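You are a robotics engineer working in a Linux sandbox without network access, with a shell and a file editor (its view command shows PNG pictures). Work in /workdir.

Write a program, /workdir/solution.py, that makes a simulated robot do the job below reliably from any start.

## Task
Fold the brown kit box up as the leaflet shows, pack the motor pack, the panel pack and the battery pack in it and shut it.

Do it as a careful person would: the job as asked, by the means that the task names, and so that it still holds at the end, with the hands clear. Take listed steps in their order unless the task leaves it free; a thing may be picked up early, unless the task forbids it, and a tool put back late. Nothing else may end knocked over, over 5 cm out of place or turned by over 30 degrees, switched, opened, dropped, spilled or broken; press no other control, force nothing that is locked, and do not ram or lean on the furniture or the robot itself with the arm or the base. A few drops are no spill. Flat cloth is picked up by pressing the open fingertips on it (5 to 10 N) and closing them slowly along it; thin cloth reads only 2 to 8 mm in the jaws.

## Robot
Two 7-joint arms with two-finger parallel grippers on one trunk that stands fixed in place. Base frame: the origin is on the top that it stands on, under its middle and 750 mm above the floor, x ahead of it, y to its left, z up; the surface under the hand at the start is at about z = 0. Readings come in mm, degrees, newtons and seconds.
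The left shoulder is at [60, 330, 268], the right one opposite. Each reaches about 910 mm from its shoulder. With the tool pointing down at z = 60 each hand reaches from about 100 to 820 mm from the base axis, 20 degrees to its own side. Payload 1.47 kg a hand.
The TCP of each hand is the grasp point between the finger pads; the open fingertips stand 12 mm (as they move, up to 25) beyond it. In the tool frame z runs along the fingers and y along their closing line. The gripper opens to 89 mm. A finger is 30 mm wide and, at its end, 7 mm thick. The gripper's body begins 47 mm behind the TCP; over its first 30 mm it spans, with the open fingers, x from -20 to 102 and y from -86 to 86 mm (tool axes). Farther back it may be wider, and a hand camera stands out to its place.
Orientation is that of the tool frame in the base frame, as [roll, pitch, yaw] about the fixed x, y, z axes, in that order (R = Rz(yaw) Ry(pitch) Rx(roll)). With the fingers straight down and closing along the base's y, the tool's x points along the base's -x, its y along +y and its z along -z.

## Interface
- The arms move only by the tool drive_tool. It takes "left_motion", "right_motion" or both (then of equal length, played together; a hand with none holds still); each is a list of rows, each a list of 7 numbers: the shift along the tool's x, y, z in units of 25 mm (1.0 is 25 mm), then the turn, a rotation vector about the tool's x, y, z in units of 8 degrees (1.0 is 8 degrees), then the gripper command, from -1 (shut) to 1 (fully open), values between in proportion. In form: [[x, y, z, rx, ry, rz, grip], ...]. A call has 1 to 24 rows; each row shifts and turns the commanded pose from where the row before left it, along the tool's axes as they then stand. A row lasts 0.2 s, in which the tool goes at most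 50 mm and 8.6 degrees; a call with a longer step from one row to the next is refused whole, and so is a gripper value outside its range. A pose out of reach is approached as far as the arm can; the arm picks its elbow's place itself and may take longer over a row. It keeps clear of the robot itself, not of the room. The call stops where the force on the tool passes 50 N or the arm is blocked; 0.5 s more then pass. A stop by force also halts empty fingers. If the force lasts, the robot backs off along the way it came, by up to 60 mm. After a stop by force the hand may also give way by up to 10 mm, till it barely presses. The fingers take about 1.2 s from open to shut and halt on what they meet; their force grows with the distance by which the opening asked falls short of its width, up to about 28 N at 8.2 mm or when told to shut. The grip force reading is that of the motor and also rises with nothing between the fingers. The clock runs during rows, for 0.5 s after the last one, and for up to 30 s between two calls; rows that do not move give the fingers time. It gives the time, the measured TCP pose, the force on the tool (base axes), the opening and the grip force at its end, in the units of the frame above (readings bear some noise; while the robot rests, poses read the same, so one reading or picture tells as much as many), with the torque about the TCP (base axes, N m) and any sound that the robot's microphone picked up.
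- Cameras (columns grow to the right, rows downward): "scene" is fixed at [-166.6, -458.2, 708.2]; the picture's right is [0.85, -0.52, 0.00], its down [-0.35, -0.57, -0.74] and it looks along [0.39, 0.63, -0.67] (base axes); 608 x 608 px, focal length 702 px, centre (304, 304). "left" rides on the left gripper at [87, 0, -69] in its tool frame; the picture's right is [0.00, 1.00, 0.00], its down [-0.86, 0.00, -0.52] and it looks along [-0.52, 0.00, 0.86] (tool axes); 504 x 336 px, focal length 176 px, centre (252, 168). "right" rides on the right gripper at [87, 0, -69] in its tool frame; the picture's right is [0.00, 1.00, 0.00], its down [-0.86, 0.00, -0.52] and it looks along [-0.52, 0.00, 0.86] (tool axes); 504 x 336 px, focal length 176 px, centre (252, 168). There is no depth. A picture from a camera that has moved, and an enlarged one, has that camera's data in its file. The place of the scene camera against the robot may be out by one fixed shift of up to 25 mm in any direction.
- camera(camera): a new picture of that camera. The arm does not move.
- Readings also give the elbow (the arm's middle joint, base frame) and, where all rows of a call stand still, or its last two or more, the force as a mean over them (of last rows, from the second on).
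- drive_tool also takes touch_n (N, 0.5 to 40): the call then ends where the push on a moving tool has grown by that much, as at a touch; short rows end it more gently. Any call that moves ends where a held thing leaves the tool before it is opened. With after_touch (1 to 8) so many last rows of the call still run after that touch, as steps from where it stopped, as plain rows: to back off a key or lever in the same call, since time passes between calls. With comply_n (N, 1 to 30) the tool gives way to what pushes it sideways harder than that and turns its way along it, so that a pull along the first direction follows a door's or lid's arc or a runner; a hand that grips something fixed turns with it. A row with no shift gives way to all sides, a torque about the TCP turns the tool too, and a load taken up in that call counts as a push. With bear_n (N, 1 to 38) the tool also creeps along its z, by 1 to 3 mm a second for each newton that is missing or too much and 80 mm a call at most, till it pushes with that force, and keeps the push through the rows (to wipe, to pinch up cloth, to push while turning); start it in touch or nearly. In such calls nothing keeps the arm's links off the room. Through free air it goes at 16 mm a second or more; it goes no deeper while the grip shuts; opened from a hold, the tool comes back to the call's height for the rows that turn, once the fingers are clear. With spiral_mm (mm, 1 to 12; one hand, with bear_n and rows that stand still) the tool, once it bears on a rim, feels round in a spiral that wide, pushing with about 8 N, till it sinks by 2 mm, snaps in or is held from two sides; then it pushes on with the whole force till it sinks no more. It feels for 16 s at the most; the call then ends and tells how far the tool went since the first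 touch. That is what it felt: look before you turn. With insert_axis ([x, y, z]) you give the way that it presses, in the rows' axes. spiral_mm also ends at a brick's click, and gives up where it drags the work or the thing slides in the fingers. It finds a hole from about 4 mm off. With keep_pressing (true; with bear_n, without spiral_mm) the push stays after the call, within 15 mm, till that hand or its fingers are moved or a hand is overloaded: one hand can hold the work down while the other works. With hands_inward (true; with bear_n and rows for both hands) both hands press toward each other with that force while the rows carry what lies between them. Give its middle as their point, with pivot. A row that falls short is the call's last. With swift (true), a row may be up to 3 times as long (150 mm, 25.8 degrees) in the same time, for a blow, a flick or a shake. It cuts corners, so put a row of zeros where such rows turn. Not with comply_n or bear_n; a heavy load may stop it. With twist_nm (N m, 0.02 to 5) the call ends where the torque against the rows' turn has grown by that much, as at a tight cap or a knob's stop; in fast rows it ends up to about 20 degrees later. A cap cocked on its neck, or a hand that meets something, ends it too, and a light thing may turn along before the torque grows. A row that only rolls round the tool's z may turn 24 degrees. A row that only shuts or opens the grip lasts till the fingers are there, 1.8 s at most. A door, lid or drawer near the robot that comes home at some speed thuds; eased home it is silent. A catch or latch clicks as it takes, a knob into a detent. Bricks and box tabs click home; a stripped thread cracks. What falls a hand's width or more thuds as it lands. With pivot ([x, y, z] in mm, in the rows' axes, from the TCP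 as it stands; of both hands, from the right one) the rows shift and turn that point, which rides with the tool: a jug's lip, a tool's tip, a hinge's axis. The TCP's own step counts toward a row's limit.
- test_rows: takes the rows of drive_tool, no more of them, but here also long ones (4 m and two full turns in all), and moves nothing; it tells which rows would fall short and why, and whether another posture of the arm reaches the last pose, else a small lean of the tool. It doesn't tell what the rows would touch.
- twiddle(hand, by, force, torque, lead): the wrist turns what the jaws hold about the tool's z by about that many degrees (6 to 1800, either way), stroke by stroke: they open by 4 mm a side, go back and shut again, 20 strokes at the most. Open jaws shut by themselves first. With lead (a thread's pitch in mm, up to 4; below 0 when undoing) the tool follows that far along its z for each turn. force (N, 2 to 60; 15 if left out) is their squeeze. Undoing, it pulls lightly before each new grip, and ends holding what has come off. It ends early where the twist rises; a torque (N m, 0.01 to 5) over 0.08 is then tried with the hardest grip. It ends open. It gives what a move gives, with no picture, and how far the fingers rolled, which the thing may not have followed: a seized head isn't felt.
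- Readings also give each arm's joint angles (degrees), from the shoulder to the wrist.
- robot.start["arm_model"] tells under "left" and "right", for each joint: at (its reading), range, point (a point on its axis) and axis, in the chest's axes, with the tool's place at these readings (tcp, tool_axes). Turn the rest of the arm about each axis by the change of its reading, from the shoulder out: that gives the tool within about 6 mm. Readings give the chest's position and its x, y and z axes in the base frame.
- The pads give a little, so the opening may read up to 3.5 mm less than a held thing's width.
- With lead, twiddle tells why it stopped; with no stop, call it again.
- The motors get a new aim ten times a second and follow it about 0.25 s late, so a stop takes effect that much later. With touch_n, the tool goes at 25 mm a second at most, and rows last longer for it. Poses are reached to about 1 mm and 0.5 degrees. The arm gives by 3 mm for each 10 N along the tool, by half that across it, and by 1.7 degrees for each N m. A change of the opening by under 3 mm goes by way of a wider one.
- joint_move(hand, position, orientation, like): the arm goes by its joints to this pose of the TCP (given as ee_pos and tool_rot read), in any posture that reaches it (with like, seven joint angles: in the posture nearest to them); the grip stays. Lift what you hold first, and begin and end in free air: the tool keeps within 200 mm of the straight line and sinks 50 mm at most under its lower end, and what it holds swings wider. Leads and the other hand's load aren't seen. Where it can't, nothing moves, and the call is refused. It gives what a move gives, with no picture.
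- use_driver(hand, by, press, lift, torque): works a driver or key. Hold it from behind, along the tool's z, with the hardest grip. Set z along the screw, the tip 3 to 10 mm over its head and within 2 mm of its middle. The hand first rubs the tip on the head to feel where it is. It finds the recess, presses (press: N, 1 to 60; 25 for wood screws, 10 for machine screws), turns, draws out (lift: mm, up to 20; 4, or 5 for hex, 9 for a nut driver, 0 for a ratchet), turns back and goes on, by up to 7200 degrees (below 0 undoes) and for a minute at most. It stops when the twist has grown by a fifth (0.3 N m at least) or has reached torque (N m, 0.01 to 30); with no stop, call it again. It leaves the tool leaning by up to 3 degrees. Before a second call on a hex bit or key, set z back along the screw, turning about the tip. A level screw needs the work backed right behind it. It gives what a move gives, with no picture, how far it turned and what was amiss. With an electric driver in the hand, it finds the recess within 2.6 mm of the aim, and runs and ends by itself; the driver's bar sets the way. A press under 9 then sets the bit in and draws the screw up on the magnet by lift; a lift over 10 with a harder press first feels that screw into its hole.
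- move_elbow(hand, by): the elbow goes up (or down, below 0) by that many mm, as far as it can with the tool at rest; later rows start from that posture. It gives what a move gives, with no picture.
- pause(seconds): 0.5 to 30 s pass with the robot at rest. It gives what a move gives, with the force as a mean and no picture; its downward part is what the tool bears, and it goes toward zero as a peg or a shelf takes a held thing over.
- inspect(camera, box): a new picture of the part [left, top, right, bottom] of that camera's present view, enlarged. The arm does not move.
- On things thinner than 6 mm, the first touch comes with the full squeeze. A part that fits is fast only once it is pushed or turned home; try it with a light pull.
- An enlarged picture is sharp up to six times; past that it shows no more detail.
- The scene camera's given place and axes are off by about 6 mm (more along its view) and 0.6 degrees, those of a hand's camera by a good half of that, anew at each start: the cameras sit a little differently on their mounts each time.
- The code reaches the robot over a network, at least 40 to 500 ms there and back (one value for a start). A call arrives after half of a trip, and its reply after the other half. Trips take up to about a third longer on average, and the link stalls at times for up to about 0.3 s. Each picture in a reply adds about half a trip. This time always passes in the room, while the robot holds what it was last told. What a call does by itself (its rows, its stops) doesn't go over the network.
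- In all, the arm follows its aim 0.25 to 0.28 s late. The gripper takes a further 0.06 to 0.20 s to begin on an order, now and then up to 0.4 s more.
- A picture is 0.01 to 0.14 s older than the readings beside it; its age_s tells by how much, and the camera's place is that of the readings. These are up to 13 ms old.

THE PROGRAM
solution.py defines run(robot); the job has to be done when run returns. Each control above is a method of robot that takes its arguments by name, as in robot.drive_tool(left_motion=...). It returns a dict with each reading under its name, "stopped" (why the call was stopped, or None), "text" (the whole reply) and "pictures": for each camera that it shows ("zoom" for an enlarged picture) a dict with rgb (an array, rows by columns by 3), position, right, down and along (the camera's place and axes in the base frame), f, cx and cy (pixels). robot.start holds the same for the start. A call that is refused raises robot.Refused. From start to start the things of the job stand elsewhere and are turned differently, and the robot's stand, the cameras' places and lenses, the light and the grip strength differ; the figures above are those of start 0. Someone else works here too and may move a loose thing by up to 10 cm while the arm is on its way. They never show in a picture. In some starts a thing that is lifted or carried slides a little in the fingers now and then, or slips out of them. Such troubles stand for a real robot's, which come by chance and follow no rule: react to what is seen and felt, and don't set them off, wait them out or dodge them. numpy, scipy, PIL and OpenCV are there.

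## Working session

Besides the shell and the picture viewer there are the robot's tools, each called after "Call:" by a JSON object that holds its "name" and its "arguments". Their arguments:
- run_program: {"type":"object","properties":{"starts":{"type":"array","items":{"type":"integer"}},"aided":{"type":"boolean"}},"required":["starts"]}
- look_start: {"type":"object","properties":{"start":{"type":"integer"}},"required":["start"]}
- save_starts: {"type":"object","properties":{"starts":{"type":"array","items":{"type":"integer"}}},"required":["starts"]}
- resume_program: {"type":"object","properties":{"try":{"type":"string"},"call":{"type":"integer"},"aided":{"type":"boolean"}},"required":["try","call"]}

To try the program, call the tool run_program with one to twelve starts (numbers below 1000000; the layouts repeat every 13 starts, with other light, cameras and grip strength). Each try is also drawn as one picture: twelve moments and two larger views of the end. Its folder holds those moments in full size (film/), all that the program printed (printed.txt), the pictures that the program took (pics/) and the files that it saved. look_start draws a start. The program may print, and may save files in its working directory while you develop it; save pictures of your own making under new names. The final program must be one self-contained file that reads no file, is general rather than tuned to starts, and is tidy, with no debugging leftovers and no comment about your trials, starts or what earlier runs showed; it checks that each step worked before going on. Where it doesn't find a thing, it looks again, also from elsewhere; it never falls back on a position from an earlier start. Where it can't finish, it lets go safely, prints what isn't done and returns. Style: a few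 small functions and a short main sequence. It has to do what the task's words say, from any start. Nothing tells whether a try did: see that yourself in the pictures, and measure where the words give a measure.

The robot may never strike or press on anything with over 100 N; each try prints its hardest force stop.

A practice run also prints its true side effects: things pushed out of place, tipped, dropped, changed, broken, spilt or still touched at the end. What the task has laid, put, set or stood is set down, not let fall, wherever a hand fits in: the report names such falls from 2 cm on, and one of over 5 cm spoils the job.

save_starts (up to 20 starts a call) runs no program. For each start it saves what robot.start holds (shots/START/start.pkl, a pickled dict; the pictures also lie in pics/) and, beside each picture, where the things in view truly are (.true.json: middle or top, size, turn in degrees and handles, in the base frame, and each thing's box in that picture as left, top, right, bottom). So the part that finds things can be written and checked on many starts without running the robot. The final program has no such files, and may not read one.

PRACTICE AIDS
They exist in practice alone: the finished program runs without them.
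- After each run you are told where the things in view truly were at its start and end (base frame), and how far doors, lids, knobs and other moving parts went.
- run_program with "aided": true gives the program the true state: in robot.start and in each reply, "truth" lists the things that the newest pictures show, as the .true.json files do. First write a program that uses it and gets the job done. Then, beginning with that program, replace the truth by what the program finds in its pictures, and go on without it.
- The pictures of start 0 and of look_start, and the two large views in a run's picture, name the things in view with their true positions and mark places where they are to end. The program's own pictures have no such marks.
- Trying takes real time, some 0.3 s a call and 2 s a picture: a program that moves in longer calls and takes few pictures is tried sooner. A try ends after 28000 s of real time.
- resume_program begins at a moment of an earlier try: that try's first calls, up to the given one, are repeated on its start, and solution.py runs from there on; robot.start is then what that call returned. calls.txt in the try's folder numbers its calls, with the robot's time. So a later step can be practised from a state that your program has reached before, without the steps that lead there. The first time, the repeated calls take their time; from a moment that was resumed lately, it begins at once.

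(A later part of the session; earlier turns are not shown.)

```bash
cd /workdir; ls; ls dev; wc -l dev/*.py
```

```text
__pycache__
dev
pics
runs
shots
solution.py
start0
base.py
dbg.py
e1.py
e2.py
fam.py
fold.py
kin.py
last.sh
lg.sh
lib0.py
lid.py
m.py
maps.py
mk.sh
place.py
pp.py
r.py
reach.py
rig.py
s0.py
s1.py
s2.py
s3.py
s4.py
s5.py
s6.py
sols.py
sum.sh
tray.py
u.py
x1.py
  175 dev/base.py
   57 dev/dbg.py
   22 dev/e1.py
   23 dev/e2.py
   29 dev/fam.py
   64 dev/fold.py
   24 dev/kin.py
   79 dev/lib0.py
  104 dev/lid.py
   15 dev/m.py
   30 dev/maps.py
   24 dev/place.py
    6 dev/pp.py
    2 dev/r.py
   26 dev/reach.py
  155 dev/rig.py
   34 dev/s0.py
   29 dev/s1.py
   29 dev/s2.py
   59 dev/s3.py
   24 dev/s4.py
   22 dev/s5.py
   40 dev/s6.py
   18 dev/sols.py
  168 dev/tray.py
   16 dev/u.py
   11 dev/x1.py
 1285 total
```

```bash
cd /workdir; cat dev/rig.py dev/dbg.py dev/base.py
```

```text
import re

import numpy as np
from scipy.spatial.transform import Rotation

X, Y, Z = np.eye(3)
WIDE = 89.0                      # the jaws' full opening


class Failed(Exception):
    """A step did not work and cannot be put right."""


def vec(*v):
    return np.array(v, float)


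def unit(v):
    return np.asarray(v, float) / np.linalg.norm(v)


def turn(axis, degrees):
    return Rotation.from_rotvec(unit(axis) * np.radians(degrees)).as_matrix()


def sin(degrees):
    return np.sin(np.radians(degrees))


def cos(degrees):
    return np.cos(np.radians(degrees))


def tool(camera_side, lean_x=0, lean_y=0, spin=0):
    """Tool axes: fingers down, the wrist leaning toward +x and +y by these angles."""
    z = -unit([np.tan(np.radians(lean_x)), np.tan(np.radians(lean_y)), 1])
    x = turn(Z, spin) @ camera_side
    x = unit(x - z * (x @ z))
    return np.stack([x, np.cross(z, x), z], 1)


def tip_length(opening):
    """How far the fingertips stand beyond the TCP; they swing on 55 mm links."""
    return np.sqrt(55 ** 2 - (opening / 2 - 9) ** 2) - 29.9


def at_tip(point, axes, opening, side=None, out=0.0):
    """The pose that puts the middle between the fingertips on a point; with side, the
    inner edge of the fingertip on that side (or the place `out` mm behind that edge)."""
    tcp = point - axes[:, 2] * tip_length(opening)
    if side is not None:
        tcp = tcp - axes[:, 1] * np.sign(axes[:, 1] @ side) * (opening / 2 + out)
    return tcp, axes, opening


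def between(a, b, step=40.0, rows=1):
    """Evenly spaced poses from a (left out) to b, each within a row's limits."""
    swing = Rotation.from_matrix(a[1].T @ b[1]).as_rotvec()
    n = int(max(rows, np.ceil(np.linalg.norm(b[0] - a[0]) / step), np.ceil(np.degrees(np.linalg.norm(swing)) / 8.4)))
    return [(a[0] + (b[0] - a[0]) * t, a[1] @ Rotation.from_rotvec(swing * t).as_matrix(), b[2])
            for t in np.arange(1, n + 1) / n]


def shifted(pose, by, opening=None):
    return pose[0] + by, pose[1], pose[2] if opening is None else opening


class Frame:
    """A frame on the table; y may be mirrored."""

    def __init__(self, x=0.0, y=0.0, yaw=0.0, mirror=1):
        self.origin, self.yaw, self.mirror = vec(x, y, 0), yaw, mirror
        self.flip = np.diag([1.0, mirror, 1.0])
        self.axes = turn(Z, yaw) @ self.flip

    def out(self, pose):
        return self.origin + self.axes @ pose[0], self.axes @ pose[1] @ self.flip, pose[2]

    def into(self, pose):
        return self.axes.T @ (pose[0] - self.origin), self.axes.T @ pose[1] @ self.flip, pose[2]


class Rig:
    """The two arms. Poses are (TCP, tool axes, opening) in self.frame."""

    def __init__(self, robot):
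        self.robot, self.reply, self.frame = robot, robot.start, Frame()
        self.side, self.carrying, self.clicks = {'N': 'left', 'F': 'right'}, False, 0
        self.aim = {side: self.read(side) for side in ('left', 'right')}

    def read(self, side):
        axes = Rotation.from_euler('xyz', self.reply[side + '_tool_rot'], degrees=True).as_matrix()
        return vec(*self.reply[side + '_ee_pos']), axes, self.reply[side + '_opening']

    def pose(self, hand):
        return self.frame.into(self.read(self.side[hand]))

    def goal(self, hand):
        return self.frame.into(self.aim[self.side[hand]])

    def force(self, hand):
        return self.frame.axes.T @ vec(*self.reply[self.side[hand] + '_contact_force'])

    def rows(self, side, path):
        rows, (p, r, _) = [], self.aim[side]
        for q, s, opening in path:
            swing = np.degrees(Rotation.from_matrix(r.T @ s).as_rotvec())
            grip = np.clip(2 * opening / WIDE - 1, -1, 1)
            rows.append([float(v) for v in (*(r.T @ (q - p) / 25), *(swing / 8), grip)])
            p, r = q, s
        return rows

    def move(self, step=40.0, options=None, **routes):
        """Takes each named hand through its poses; two hands keep in step. False if stopped."""
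        here = {hand: self.goal(hand) for hand in routes}
        paths = {self.side[hand]: [] for hand in routes}
        for i in range(max(map(len, routes.values()))):
            there = {hand: route[min(i, len(route) - 1)] for hand, route in routes.items()}
            n = max(len(between(here[hand], there[hand], step)) for hand in routes)
            for hand in routes:
                paths[self.side[hand]] += map(self.frame.out, between(here[hand], there[hand], step, n))
            here = there
        while any(paths.values()):
            motions = {side + '_motion': self.rows(side, path[:24]) for side, path in paths.items()}
            self.reply = self.robot.drive_tool(**motions, **(options or {}))
            stopped = self.reply['stopped']
            self.clicks += sum(heard.count('click') for heard in re.findall(r'heard: (.*)', self.reply['text']))
            short = [float(mm) for mm in re.findall(r'short by ([\d.]+) mm', self.reply['text'])]
            for side, path in paths.items():
                self.aim[side] = path[:24][-1]
                if stopped or options or np.linalg.norm(self.reply[side + '_contact_force']) < 2:
                    self.aim[side] = self.read(side)[:2] + self.aim[side][2:]
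            if stopped:
                self.aim = {side: self.read(side)[:2] + aim[2:] for side, aim in self.aim.items()}
            if max(short, default=0) > 6:
                raise Failed('a pose was out of reach')
            if stopped and 'left the tool' in stopped and not self.carrying:
                row = int(re.search(r'row (\d+)', stopped).group(1))
                paths = {side: between(self.aim[side], path[row - 1], rows=3) + path[row:] for side, path in paths.items()}
            elif stopped and not options:
                raise Failed(stopped)
            elif stopped:
                return False
            else:
                paths = {side: path[24:] for side, path in paths.items()}
        return True

    def swing(self, hand, pose, like=None):
        """Goes by the joints, in the posture nearest to `like`."""
        side = self.side[hand]
        p, r, _ = self.frame.out(pose)
        self.reply = self.robot.joint_move(
            hand=side, position=p.tolist(), orientation=Rotation.from_matrix(r).as_euler('xyz', degrees=True).tolist(),
            **({'like': list(like)} if like is not None else {}))
        self.aim[side] = self.read(side)[:2] + self.aim[side][2:]
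np.set_printoptions(precision=1, suppress=True, linewidth=220)
_log=open('log.txt','w')
def log(*a):
    _log.write(' '.join(str(x) for x in a)+'\n'); _log.flush()
_seen={}
def truth(rig):
    T={t['name'].replace('brown kit box ',''):t for t in rig.reply.get('truth',[])}; _seen.update(T); return T
def angles(rig):
    T=truth(rig); m=rig.frame.mirror
    up=m*np.sign(cos(T['brown kit box']['yaw']))*m if 'brown kit box' in T else 1
    def nm(n):
        w=n.split()
        if w[0] in('left','right'): w[0]='far' if (w[0]=='right')==(m>0) else 'near'
        return ''.join(x[0] for x in w) if len(w)>1 else n
    s=' '.join(f"{nm(n)}={t['now']:.0f}" for n,t in sorted(T.items()) if 'now' in t and abs(t['now'])>1.5)
    if 'brown kit box' in T:
        t=T['brown kit box']; c=rig.frame.axes.T@(vec(*t['centre'])-rig.frame.origin); dy=(t['yaw']-rig.frame.yaw-(180 if m<0 else 0)+180)%360-180
        s+=f" box{np.round(c).astype(int)} {dy*m:.0f} t{t['tilt']}"
    return s
def st(rig,tag,hands='NF',j=False):
    s=''
    for h in hands:
        p=rig.pose(h); s+=f" {h}{p[0]} e{p[0]-rig.goal(h)[0]} F{rig.force(h)} o{p[2]:.0f}"
        if j: s+=f" j{np.round(rig.reply[rig.side[h]+'_joint angles']).astype(int)}"
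    log(tag,f"{rig.reply['time']:.0f}s",s,angles(rig))
def true_frame(rig):
    T=truth(rig); t=T['brown kit box']; m=1 if cos(t['yaw'])>0 else -1
    rig.frame=Frame(t['centre'][0],t['centre'][1],t['yaw']-(180 if m<0 else 0),m)
    rig.side={'N':'left','F':'right'} if m>0 else {'N':'right','F':'left'}
def shot(rig,cam):
    rig.reply={**rig.reply,**rig.robot.camera(camera=rig.side.get(cam,cam))}
def zoom(rig,p,half,scene):
    c=scene; d=rig.frame.out((vec(*p),np.eye(3),0))[0]-c['position']; z=d@c['along']
    u=c['cx']+c['f']*(d@c['right'])/z; v=c['cy']+c['f']*(d@c['down'])/z; w=half*c['f']/z
    rig.reply={**rig.reply,**rig.robot.inspect(camera='scene',box=[int(max(0,u-w)),int(max(0,v-w)),int(min(608,u+w)),int(min(608,v+w))])}
class Count:
    def __init__(s,r,n=0): s.r=r; s.n=n; s.start=r.start; s.Refused=r.Refused
    def __getattr__(s,k):
        f=getattr(s.r,k)
        def g(**a):
            s.n+=1
            r=f(**a)
            if s.n==1: log('keys',list(r),list(r.get('pictures',{})))
            for l in r.get('text','').split('\n') if k not in('camera','inspect','test_rows') else []:
                if l and not l.startswith(('stops so','time','left_','right_','chest','left joints','right joints')) and 'changed by as much' not in l: log('   !',s.n,l[:200])
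            return r
        return g
def stages(robot,*fs):
    rig=Rig(Count(robot)); true_frame(rig)
    rig.scene=(robot.start['pictures'].get('scene') or robot.camera(camera='scene')['pictures']['scene'])
    try:
        for f in fs:
            f(rig); log('====',f.__name__,'done, calls',rig.robot.n)
    except (Failed,robot.Refused) as e: log('FAILED',e); st(rig,'at',j=1)
    except Exception:
        import traceback; log('FAILED',traceback.format_exc()[-300:].replace('\n',' '))
    zoom(rig,(0,0,30),220,rig.scene)
def up(pose, height):
    return shifted(pose, Z * height)


def jaws(pose, opening):
    return pose[0], pose[1], opening


def about(pose, point, axis, degrees):
    swing = turn(axis, degrees)
    return point + swing @ (pose[0] - point), swing @ pose[1], pose[2]


def poke(point, normal, axes):
    """The pose in which the shut fingers touch a panel at a point; normal points at them."""
    half = axes[:, :2] @ (vec(15, 7) * np.clip(5 * normal @ axes[:, :2], -1, 1))
    return at_tip(point + half, axes, 0)


def bench(rig, point, axes, opening=0):
    """A pose given in the (mirrored) base frame, in the box's frame."""
    return rig.frame.into(Frame(mirror=rig.frame.mirror).out(at_tip(vec(*point), axes, opening)))


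def spot(rig, x, y, yaw):
    return Frame(x, y * rig.frame.mirror, yaw * rig.frame.mirror, rig.frame.mirror)


def wrap(degrees):
    return (degrees + 180) % 360 - 180


def azimuth(v):
    return np.degrees(np.arctan2(v[1], v[0]))


def arm_base(rig, hand):
    return rig.frame.axes.T @ (vec(60, 330 if rig.side[hand] == 'left' else -330, 0) - rig.frame.origin)


def route(rig, hand, pose):
    """Poses that swing round the arm's base to a pose, and never turn the camera past that base."""
    base, ahead = arm_base(rig, hand), azimuth(rig.frame.axes.T @ X)

    def polar(p, r, _):
        bearing = wrap(azimuth(p - base) - ahead) + ahead
        camera = wrap(azimuth(r[:, 0] - r[:, 2] * r[2, 0] / r[2, 2]) - bearing) + bearing
        return vec(bearing, np.hypot(*(p - base)[:2]), p[2], camera, *np.degrees(np.arctan(r[:2, 2] / r[2, 2])))
    a, b = polar(*rig.goal(hand)), polar(*pose)
    n = int(max(abs(b - a)[[0, 3]]) // 25) + 1
    return [(base + vec(r * cos(bearing), r * sin(bearing), z), tool(X, lean_x, lean_y, camera), pose[2])
            for bearing, r, z, camera, lean_x, lean_y in np.linspace(a, b, n + 1)[1:]]


def travel(rig, hand, pose):
    rig.move(**{hand: route(rig, hand, pose)})


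def approach(rig, hand, pose, clear=60, then=()):
    """Sets the jaws, goes over the pose and comes straight down on it."""
    here = jaws(rig.goal(hand), pose[2])
    rig.move(**{hand: [here, *route(rig, hand, up(pose, max(clear, here[0][2] - pose[0][2]))), pose, *then]})


def lean_on(rig, hand, way, force, stiffness):
    """Pushes that way till the push is that hard."""
    for _ in range(6):
        push = -rig.force(hand) @ way
        if push > force - 1.5:
            break
        step = max(1, (force - push) / stiffness)
        pose = shifted(rig.goal(hand), way * step)
        rig.move(**{hand: [pose]})
        rig.aim[rig.side[hand]] = rig.frame.out(pose)
        stiffness = np.clip((-rig.force(hand) @ way - push) / step, 2.2, 6)
    st(rig, 'lean', hand, 1)


def hold(rig, hand, point, axes, force=26):
    """Presses the card on the table with the shut fingertips."""
    pose = at_tip(vec(*point), axes, 0)
    approach(rig, hand, up(pose, 13), 45)
    rig.move(options={'touch_n': 3}, **{hand: [up(pose, -4)]})
    lean_on(rig, hand, -Z, force, 4.5)


def let_go(rig, hand, height=90):
    rig.move(**{hand: [up(rig.goal(hand), 25)]})
    rig.move(**{hand: [up(rig.goal(hand), height - 25)]})


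def pinch(rig, hand, point, axes, opening=50, clear=70):
    pose = at_tip(vec(*point), axes, 0)
    approach(rig, hand, jaws(pose, opening), clear, [pose, pose, pose])
    st(rig, 'pinched', hand, 1)


def unpinch(rig, hand, opening=40, height=80):
    pose = jaws(rig.goal(hand), opening)
    rig.move(**{hand: [pose, pose, up(pose, height)]})


def carry(rig, hand, to, tilt=0):
    """Slides the box by what the hand pinches; with tilt, its front is lifted on the way."""
    here, new = rig.goal(hand), spot(rig, *to)
    raised = about(here, vec(0, 71.7, 0), X, -tilt)
    rig.move(step=15, **{hand: [raised, rig.frame.into(new.out(raised)), rig.frame.into(new.out(here))]})
    rig.frame = new
    st(rig, 'carried', hand, 1)


class Panel:
    """A panel that lies flat; the pad of the outer finger lifts it by its free edge."""

    def __init__(self, rig, hand, hinge, out, length, camera, lean=(0, 0)):
        self.rig, self.hand, self.hinge, self.out, self.length = rig, hand, hinge, out, length
        self.axes = lambda outward: tool(camera, *(outward * out[:2] + lean))

    def go(self, *poses, **more):
        self.rig.move(**{self.hand: list(poses)}, **more)

    def point(self, angle, r):
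        return self.hinge + self.out * (r * cos(angle) + 1.5 * sin(angle)) + Z * (r * sin(angle) - 1.5 * cos(angle))

    def edge(self, angle, inward=0, down=0, opening=45):
        return at_tip(self.point(angle, self.length) - self.out * inward - Z * down, self.axes(5), opening, self.out)

    def face(self, angle, opening=24):
        return at_tip(self.point(angle, self.length - 11), self.axes(15), opening, self.out)

    def crack(self, force=14, first=30):
        rig, hand, edge = self.rig, self.hand, self.edge
        start = up(edge(0, -7), 15 * abs(self.axes(5)[2, 0]))
        approach(rig, hand, up(start, 8), 50, [up(start, 3), up(start, -2)])
        st(rig, 'table', hand, 1)
        high = rig.pose(hand)[0][2] - edge(0)[0][2]
        self.go(edge(0, -7, -high), edge(0, 6, -high), step=4)
        lean_on(rig, hand, -self.out, force, 2.2)
        more = (edge(0)[0] - rig.goal(hand)[0]) @ self.out
        off = (edge(0)[0] - rig.pose(hand)[0]) @ self.out - 1.5
        log('  high %.1f off %.1f more %.1f' % (high, off, more))
        self.hinge = self.hinge - self.out * off
        self.go(*[edge(a, more, -high) for a in np.linspace(0, first, 6)[1:]])
        st(rig, 'first', hand)
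        off = (edge(first)[0] - rig.pose(hand)[0]) @ self.out - 3
        log('  off %.1f' % off)
        self.hinge = self.hinge - self.out * off
        self.go(edge(first, -2), edge(15, -4, -high), edge(10, -5, -high), edge(10, -5, min(7, self.length * sin(10)) - high))
        self.high = high
        st(rig, 'released', hand)

    def fold(self, top=162, force=0):
        self.go(*[self.edge(a, 2.5, np.interp(a, [12, 30, 50, 80], [7 - self.high, 7, 7, 11]), 45 if a < 55 else 34) for a in np.arange(12, 81, 6)],
                *[self.face(a) for a in [*range(90, top, 8), top, top]])
        st(self.rig, 'folded', self.hand, 1)
        if force:
            lean_on(self.rig, self.hand, -Z, force, 2.6)
        self.go(*[self.face(a) for a in range(top - 12, 70, -12)], self.face(70, 40), up(self.face(70, 40), 70))
        st(self.rig, 'left', self.hand)


def fold_ear(rig, side, end, axes, start=None, z=14):
    """Sweeps an ear round till it lies along its side wall; axes gives the tool's axes at an angle."""
    def at(angle, off=0):
        along, normal = vec(-side * sin(angle), end * cos(angle), 0), vec(side * cos(angle), end * sin(angle), 0)
        return poke(vec(side * 98, end * 68.2, z) + along * np.interp(angle, [20, 60], [30, 38]) + normal * (1.5 + off),
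                    normal, axes(angle))
    start = start or [at(0, 18)]
    approach(rig, 'F', start[0], 55)
    rig.move(step=10, F=[*start, at(0)])
    st(rig, 'beside', 'F', 1)
    rig.move(F=[at(a) for a in [*range(10, 61, 10), *range(72, 150, 12), 152, 152]])
    st(rig, 'ear in', 'F', 1)
    rig.move(F=[*[at(a) for a in range(135, 55, -15)], up(at(60), 55)])
    st(rig, 'ear out', 'F')
```

```bash
cd /workdir; cat dev/tray.py dev/lid.py dev/r.py; cat dev/mk.sh dev/sum.sh dev/lg.sh
```

```text
def get_ready(rig):
    rig.move(**{hand: [up(rig.goal(hand), max(1, 350 - rig.goal(hand)[0][2]))] for hand in 'NF'})
    rig.swing('N', bench(rig, (330, 330, 330), tool(-Y)), [0, -20, 0, 120, 0, 70, -90])
    rig.swing('F', bench(rig, (250, -50, 330), tool(X)), [56, -10, 0, 120, 0, 60, 56])
    st(rig, 'ready', 'NF', 1)


def drag_blank(rig):
    for _ in range(6):
        true_frame(rig)
        way = rig.frame.axes.T @ (spot(rig, 108, 146, 0).origin - rig.frame.origin)
        log('place', way, rig.frame.yaw, rig.reply['time'])
        if np.linalg.norm(way) < 10:
            return
        point = vec(20, -20, 3)
        if way[1] > 100:
            point = bench(rig, (max(150, rig.frame.origin[0]), rig.frame.origin[1] * rig.frame.mirror + 60, 3), tool(X))[0] * vec(1, 1, 0) + 3 * Z
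        hold(rig, 'F', point, tool(X), 16)
        rig.move(step=15, F=[shifted(rig.goal('F'), way * (1.15 if way[1] < 100 else 1))])
        let_go(rig, 'F', 60)
    raise Failed('the blank does not slide')


def far_side(rig):
    yaw = rig.frame.yaw * rig.frame.mirror
    point, axes, _ = bench(rig, (44, 112, 120), tool(-X, -6, -10, min(yaw, 0)))
    travel(rig, 'F', bench(rig, (270, 0, 126), tool(Y), 45))
    rig.move(N=[bench(rig, (220, 150, 226), tool(-X, spin=45)), (point, axes, 0)])
    hold(rig, 'N', (*(point + axes[:, 2] * tip_length(0))[:2], 3), axes)
    side = Panel(rig, 'F', vec(96.3, -10, 1.5), X, 48.7, Y)
    side.crack()
    side.fold()
    for end in (-1, 1):
        fold_ear(rig, 1, end, lambda a: tool(Y, 8), [at_tip(vec(143, end * 110, 14), tool(Y, 8), 0)])
    pinch(rig, 'F', (96.3, 0, 14), tool(Y), 60)
    let_go(rig, 'N', 120)
    carry(rig, 'F', (188, 148, 7))
    unpinch(rig, 'F')


def near_side(rig):
    true_frame(rig)
    axes = tool(X, 10, spin=20)
    rig.move(F=[at_tip(vec(60, -290, 150), tool(Y), 45)])
    rig.swing('N', at_tip(vec(55, 5, 150), axes, 0), [88, -50, -47, 155, -28, 73, 92])
    hold(rig, 'N', (55, 5, 3), axes)
    rig.move(F=[at_tip(vec(-30, -150, 130), tool(Y), 45), at_tip(vec(-90, -40, 120), tool(Y), 45)])
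    side = Panel(rig, 'F', vec(-96.3, -5, 1.5), -X, 48.7, Y)
    side.crack()
    side.fold()
    true_frame(rig)
    fold_ear(rig, -1, -1, lambda a: tool(Y, np.interp(a, [60, 110], [-12, 6]), np.interp(a, [25, 45, 65, 80], [20, 10, 2, 0])),
             [at_tip(vec(*p), tool(Y, -12, 20), 0) for p in ((-130, -75, 45), (-122, -78, 14), (-114, -100, 14))])


def front_wall(rig):
    rig.move(F=[at_tip(vec(0, -150, 150), tool(Y, spin=45), 45), at_tip(vec(55, -160, 120), tool(-X), 45)])
    let_go(rig, 'N', 26)
    hold(rig, 'N', (66, 42, 3), tool(X, 8))
    true_frame(rig)
    off = 0

    def edge(angle, r, wall=0):
        slope = lambda a: vec(0, -cos(a), sin(a))
        return vec(55, off - 71.5, 1.5) + 47.8 * slope(wall) + 7 * slope((angle + wall) / 2) + r * slope(angle)

    def pad(angle, r, down=0, opening=45):
        return at_tip(edge(angle, r) - Z * down, tool(-X, 0, -5), opening, -Y)

    def grip(wall, opening=0):
        return jaws(at_tip(edge(90, 24, wall), tool(-X), 0), opening)
    start = pad(0, 55.7, 1.5)
    rig.move(F=[up(start, 8), up(start, 3), start])
    rig.move(step=4, F=[pad(0, 42.7, 1.5)])
    lean_on(rig, 'F', Y, 13, 2.2)
    more = rig.goal('F')[0][1] - rig.pose('F')[0][1] + 1.5
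    off = rig.pose('F')[0][1] - pad(0, 48.7)[0][1] - 1.5
    log('off', off, 'more', more)
    rig.move(F=[pad(a, 48.7 - more * np.interp(a, [20, 65], [1, .55]), 1.5) for a in (5, 12, 22, 33, 44, 55, 66)])
    st(rig, 'curled', 'F')
    rig.move(F=[pad(50, 56), pad(30, 56), pad(0, 56, -2)])
    st(rig, 'released', 'F')
    rig.move(F=[pad(a, 47.5, np.interp(a, [50, 80], [9, 16]), np.interp(a, [50, 80], [45, 20])) for a in np.arange(14, 91, 7.6)])
    rig.move(F=[grip(0)] * 3)
    st(rig, 'pinched', 'F')
    rig.move(F=[grip(a) for a in range(8, 89, 8)])
    st(rig, 'up', 'F')
    rig.move(F=[grip(75), grip(60), grip(60, 40), shifted(grip(60, 40), vec(0, -15, 70))])
    st(rig, 'back', 'F')


def roll_wall(rig):
    true_frame(rig)
    let_go(rig, 'N', 85)
    pinch(rig, 'N', (96.3, 35, 14), tool(Y))
    true_frame(rig)

    def go(tag, *steps, step=10):
        rig.move(step=step, F=[at_tip(vec(-36, y - 15, z), tool(Y, lean), opening, X) for y, z, opening, lean in steps])
        st(rig, tag, 'F')
    go('before', (-165, 130, 0, 0), (-165, 55, 0, 0), step=40)
    go('up', (-110, 58, 0, 0), (-80, 64, 0, 0), (-62, 65, 20, 0), step=12)
    go('astride', *[(-60, 64, 89, 0)] * 3, (-59, 62, 89, -16))
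    go('side in', (-58, 61, 80, -17), (-58, 60, 72, -18), (-58, 59, 65, -18))
    go('press', (-55, 56, 64, -16), (-52, 52, 63, -13), (-51, 48, 63, -11), step=2)
    unpinch(rig, 'N', 30, 70)


def lock_tabs(rig):
    true_frame(rig)

    def astride(y, z, gap=2):
        return at_tip(vec(55, y, z), tool(X), y + 73 + gap, Y)

    def on_wall(angle, r, gap=2):
        return astride(-65 + r * sin(angle) - 1.5 * cos(angle), 50 + r * cos(angle) + 1.5 * sin(angle), gap)
    approach(rig, 'N', on_wall(80, 38, 10), 50)
    rig.move(step=5, N=[on_wall(a, r) for a, r in ((100, 38), (115, 39), (130, 40), (140, 42))])
    st(rig, 'roll')
    eased = jaws(up(rig.pose('F'), 3), rig.goal('F')[2])
    rig.move(F=[eased])
    rig.move(step=3, N=[astride(-37, 12), astride(-39, 5.5), astride(-46, 5.5, 0), astride(-54, 6.5, 0), astride(-62, 8, 0)])
    st(rig, 'deep')
    pose, rig.clicks = rig.goal('N'), 0
    for _ in range(7):
        rig.move(N=[jaws(pose, 0), *[jaws(up(pose, 2), 0)] * 3])
        st(rig, 'squeezed')
        home = rig.pose('N')[2] < 12
        rig.move(N=[*[jaws(up(pose, 2), 11)] * 3, jaws(pose, 11)])
        st(rig, 'loose')
        if not home:
            continue
        lean_on(rig, 'F', -Z, 28, 2.6)
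        if rig.clicks >= 2:
            unpinch(rig, 'N', 30, 80)
            st(rig, 'free')
            return
        rig.move(F=[eased])
    raise Failed('the tabs do not click')


def squeeze_ear(rig, hand, side, axes):
    """Pinches a back ear flat against its side wall, so that it stays turned in."""
    def at(angle, opening):
        point = vec(side * (96.3 - 38 * sin(angle) + 1.5 * cos(angle)), 83.2 + 38 * cos(angle) + 1.5 * sin(angle), 14)
        return at_tip(point, axes, opening, -side * X)
    arc = [at(55, 44), at(75, 44), at(95, 44), at(115, 42), at(135, 34), at(155, 23)]
    shut = at_tip(vec(side * 94, 46, 14), axes, 0)
    approach(rig, hand, arc[0], 55)
    st(rig, 'behind', hand, 1)
    rig.move(step=10, **{hand: [*arc, shut, shut, shut]})
    st(rig, 'squeezed', hand, 1)
    rig.move(step=10, **{hand: [jaws(shut, 23), *arc[::-1], up(arc[0], 60)]})
    st(rig, 'left', hand)


def back_ears(rig):
    true_frame(rig)
    squeeze_ear(rig, 'N', 1, tool(-Y))
    pinch(rig, 'N', (96.3, 25, 14), tool(-Y), 40)
    rig.move(F=[up(rig.goal('F'), 14)])
    unpinch(rig, 'F', 89, 70)
    carry(rig, 'N', (185, 58, 0))
    fold_ear(rig, -1, 1, lambda a: tool(Y, 0, np.interp(a, [30, 80], [-12, 0])), z=16)
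    squeeze_ear(rig, 'F', -1, tool(Y, 0, -8))
    rig.move(F=[at_tip(vec(-50, 0, 120), tool(Y), 0)])
    carry(rig, 'N', (172, -20, 0), 5)
    unpinch(rig, 'N', 40, 90)
BACK = vec(0, 71.7, 1.5)
def variant(rig, *options):
    v = options[int(abs(rig.robot.start['left_ee_pos'][0]) * 10 + abs(rig.robot.start['right_ee_pos'][1]) * 10) % len(options)]; log('variant', v); return v
def near_wing(rig):
    true_frame(rig)
    hold(rig, 'N', (60, 186, 3), tool(X, 8))
    rig.move(F=[at_tip(vec(-90, 130, 120), tool(Y, 0, -15), 45)])
    wing = Panel(rig, 'F', vec(-92, 190, 1.5), -X, 40, Y, (0, -15))
    wing.crack()
    wing.fold(178, 10)
def far_wing(rig):
    true_frame(rig)
    let_go(rig, 'N', 70)
    hold(rig, 'F', (-55, 186, 3), tool(-X, -5))
    wing = Panel(rig, 'N', vec(92, 190, 1.5), X, 40, -Y)
    wing.crack()
    wing.fold(178, 10)
def fold_flap(rig):
    true_frame(rig)
    travel(rig, 'N', at_tip(vec(70, 300, 120), tool(X, 10), 45)); st(rig, 'N over', 'N', 1)
    let_go(rig, 'F', 70)
    hold(rig, 'F', (40, 132, 3), tool(X, 0, -8))
    flap = Panel(rig, 'N', vec(52, 252.6, 1.5), Y, 39.9, X, (10, 0))
    flap.crack()
    flap.fold(variant(rig, 125, 140, 170))
def slope(angle):
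    return vec(0, cos(angle), sin(angle))
def lid_point(angle, r, off=1.5):
    """A point on the lid's outer face; the back wall takes the first 90 degrees."""
    return BACK + 48.2 * slope(min(angle, 90)) + r * slope(angle) + off * slope(angle - 90) + X * 50
def behind_lid(angle):
    down = np.interp(angle, [12, 45, 90], [5, 12, 34])
    return at_tip(lid_point(angle, 132.7) - Z * down, tool(X, np.interp(angle, [50, 80], [10, 0])), 80, Y)
def raise_lid(rig, start):
    approach(rig, 'N', shifted(behind_lid(start), Y * 16), 70); st(rig, 'behind', 'N', 1)
    rig.move(step=15, N=[behind_lid(a) for a in range(start, 91, 6)]); st(rig, 'upright')
def back_wall(rig):
    true_frame(rig)
    let_go(rig, 'F', 80)
    hold(rig, 'F', (-40, -25, 3), tool(X, 0, -5), 15)
    pinch(rig, 'N', (52, 252.6, 14), tool(X, 10), 56, 60)
    start = rig.goal('N')
    def at(angle):
        return shifted(about(start, vec(0, 252.6, 1.5), X, max(0, angle - 40) * .6), 180.9 * (slope(angle) - Y))
    rig.move(step=20, N=[at(b) for b in range(5, 66, 5)]); st(rig, f'lifted', 'N')
    rig.move(N=[at(a) for a in range(60, 19, -8)]); st(rig, 'lowered', 'N')
    unpinch(rig, 'N', 80, 60); st(rig, 'let go', 'N')
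    raise_lid(rig, 12)
    rig.move(N=[shifted(behind_lid(90), -4 * Y)] * 8); st(rig, 'held', 'N')
    rig.move(step=20, N=[*[behind_lid(a) for a in range(84, 29, -6)], shifted(behind_lid(30), Y * 16), shifted(behind_lid(30), vec(0, 16, 120))]); st(rig, 'left', 'N')
    let_go(rig, 'F', 90)
    true_frame(rig)
    rig.move(F=[at_tip(vec(-30, -90, 150), tool(X), 0)])
    pinch(rig, 'N', (96.3, 20, 14), tool(-Y), 40)
    carry(rig, 'N', (183, 38, 0), 3)
    unpinch(rig, 'N', 40, 200)
    travel(rig, 'N', at_tip(vec(110, 270, 240), tool(X), 80)); st(rig, 'N parked', 'N', 1)
PACKS = {'panel pack': ((74, 52, 18), (41, -5)), 'motor pack': ((62, 40, 28), (-40, -24)), 'battery pack': ((56, 33, 19), (-40, 26))}
def pack_all(rig):
    true_frame(rig)
    for name, (size, place) in PACKS.items():
        if name not in _seen: log('unseen', name); continue
        t = _seen[name]
        c = rig.frame.axes.T @ (vec(*t['centre']) - rig.frame.origin) * vec(1, 1, 0)
        along = rig.frame.axes.T @ vec(cos(t['yaw']), sin(t['yaw']), 0)
        away = c - arm_base(rig, 'F')
        along = along * np.sign(along @ away)
        lean = next((a for a in range(0, 26, 2) if np.linalg.norm(away + along * 248 * sin(a)) > 235), 26)
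        axes = turn(Z, azimuth(along)) @ tool(X, lean)
        low = max(4 + 15 * sin(lean), size[2] - 15)
        grip = at_tip(c + Z * (8 + low), axes, size[1])
        log(name, 'lean', lean, 'r', np.linalg.norm(away))
        approach(rig, 'F', jaws(grip, size[1] + 26), 110, [jaws(grip, 0)] * 3); st(rig, 'pinched', 'F', 1)
        there = jaws(at_tip(vec(*place, 3 + low), tool(X, lean), size[1]), 0)
        rig.carrying = True
        rig.move(F=[up(rig.goal('F'), 100)])
        approach(rig, 'F', up(there, 10), 90); st(rig, 'over', 'F', 1)
        rig.move(F=[up(there, -3)], options={'touch_n': 3}); st(rig, 'down', 'F')
        rig.carrying = False
        unpinch(rig, 'F', size[1] + 7, 110)
        truth(rig); t = _seen[name]; log(name, rig.frame.axes.T @ (vec(*t['centre']) - rig.frame.origin), t['yaw'], t['tilt'])
        if abs(rig.reply[rig.side['F'] + '_joint angles'][2]) > 30:
            rig.swing('F', at_tip(vec(0, -20, 170), tool(X), 60), [70, 0, 0, 130, 0, 50, 70])
def shut_lid(rig):
    true_frame(rig)
    hold(rig, 'F', (-45, -70, 55), tool(X, 0, -25), 12)
    def face(angle, lean=0, opening=80):
        return at_tip(lid_point(angle, 98), tool(X, 0, lean), opening, Y)
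    def straddle(angle, flap):
        span = lid_point(angle, 98) - lid_point(angle, 132.7, 0) - 25 * slope(angle + flap) - 1.5 * slope(angle + flap - 90)
        return face(angle, -azimuth(span[1:]), np.linalg.norm(span))
    raise_lid(rig, 30)
    rig.move(step=15, N=[face(a, (a - 90) * .2) for a in range(96, 127, 6)]); st(rig, 'over', 'NF', 1)
    rig.move(F=[shifted(rig.goal('F'), vec(0, -8, 14)), shifted(rig.goal('F'), vec(10, -50, 70))])
    travel(rig, 'F', bench(rig, (290, -400, 250), tool(X))); st(rig, 'F gone', 'N')
    rig.move(step=15, N=[face(133, 11), face(140, 15), face(140, 17, 68), straddle(140, 55), straddle(140, 55)]); st(rig, 'astride', 'N')
    zoom(rig, (0, 0, 60), 130, rig.scene)
    for a, f in ((143, 70), (147, 85), (153, 100), (159, 114), (163, 114), (167, 114)):
        rig.move(step=6, N=[straddle(a, f)]); st(rig, f'{a} {f}', 'N')
        if a in (159, 167): zoom(rig, (0, 0, 60), 130, rig.scene)
    rig.move(step=6, N=[straddle(167, 100), straddle(167, 85), straddle(167, 60), face(168, 6, 56)]); st(rig, 'released', 'N')
    rig.move(step=4, N=[face(175, 6, 56), face(183, 6, 56)]); st(rig, 'home', 'N', 1)
    rig.move(step=10, N=[up(rig.goal('N'), 20), up(rig.goal('N'), 100)]); st(rig, 'clear', 'N')
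    rig.reply = rig.robot.pause(seconds=10); st(rig, 'later', 'N')
def run(robot):
    stages(robot, get_ready, drag_blank, far_side, near_side, front_wall, roll_wall, lock_tabs, back_ears, near_wing, far_wing, fold_flap, back_wall, pack_all, shut_lid)
#!/bin/bash
cd /workdir; cat "$@" > solution.py; python3 -m py_compile solution.py
#!/bin/bash
cd /workdir; for d in $(ls -d runs/$1*| sort -V); do echo "## $d $(grep '====' $d/log.txt | tail -1) $(grep variant $d/log.txt|tr '\n' ' ')"; grep -B1 -A1 -E 'FAILED' $d/log.txt | sed 's/ e\[[^]]*\]//g' | cut -c1-${2:-260}; grep -q Traceback $d/printed.txt && tail -4 $d/printed.txt; grep '^later' $d/log.txt| sed 's/.* o[0-9]* //'; done; date
#!/bin/bash
# lg.sh run [from-regex] [to-regex] [width]
cd /workdir; d=$(ls -d runs/$1*|head -1); echo "## $d"; grep -v '^keys' $d/log.txt | sed 's/ e\[[^]]*\]//g' | sed -n "/${2:-.}/,/${3:-zzzz}/p" | cut -c1-${4:-230}
```

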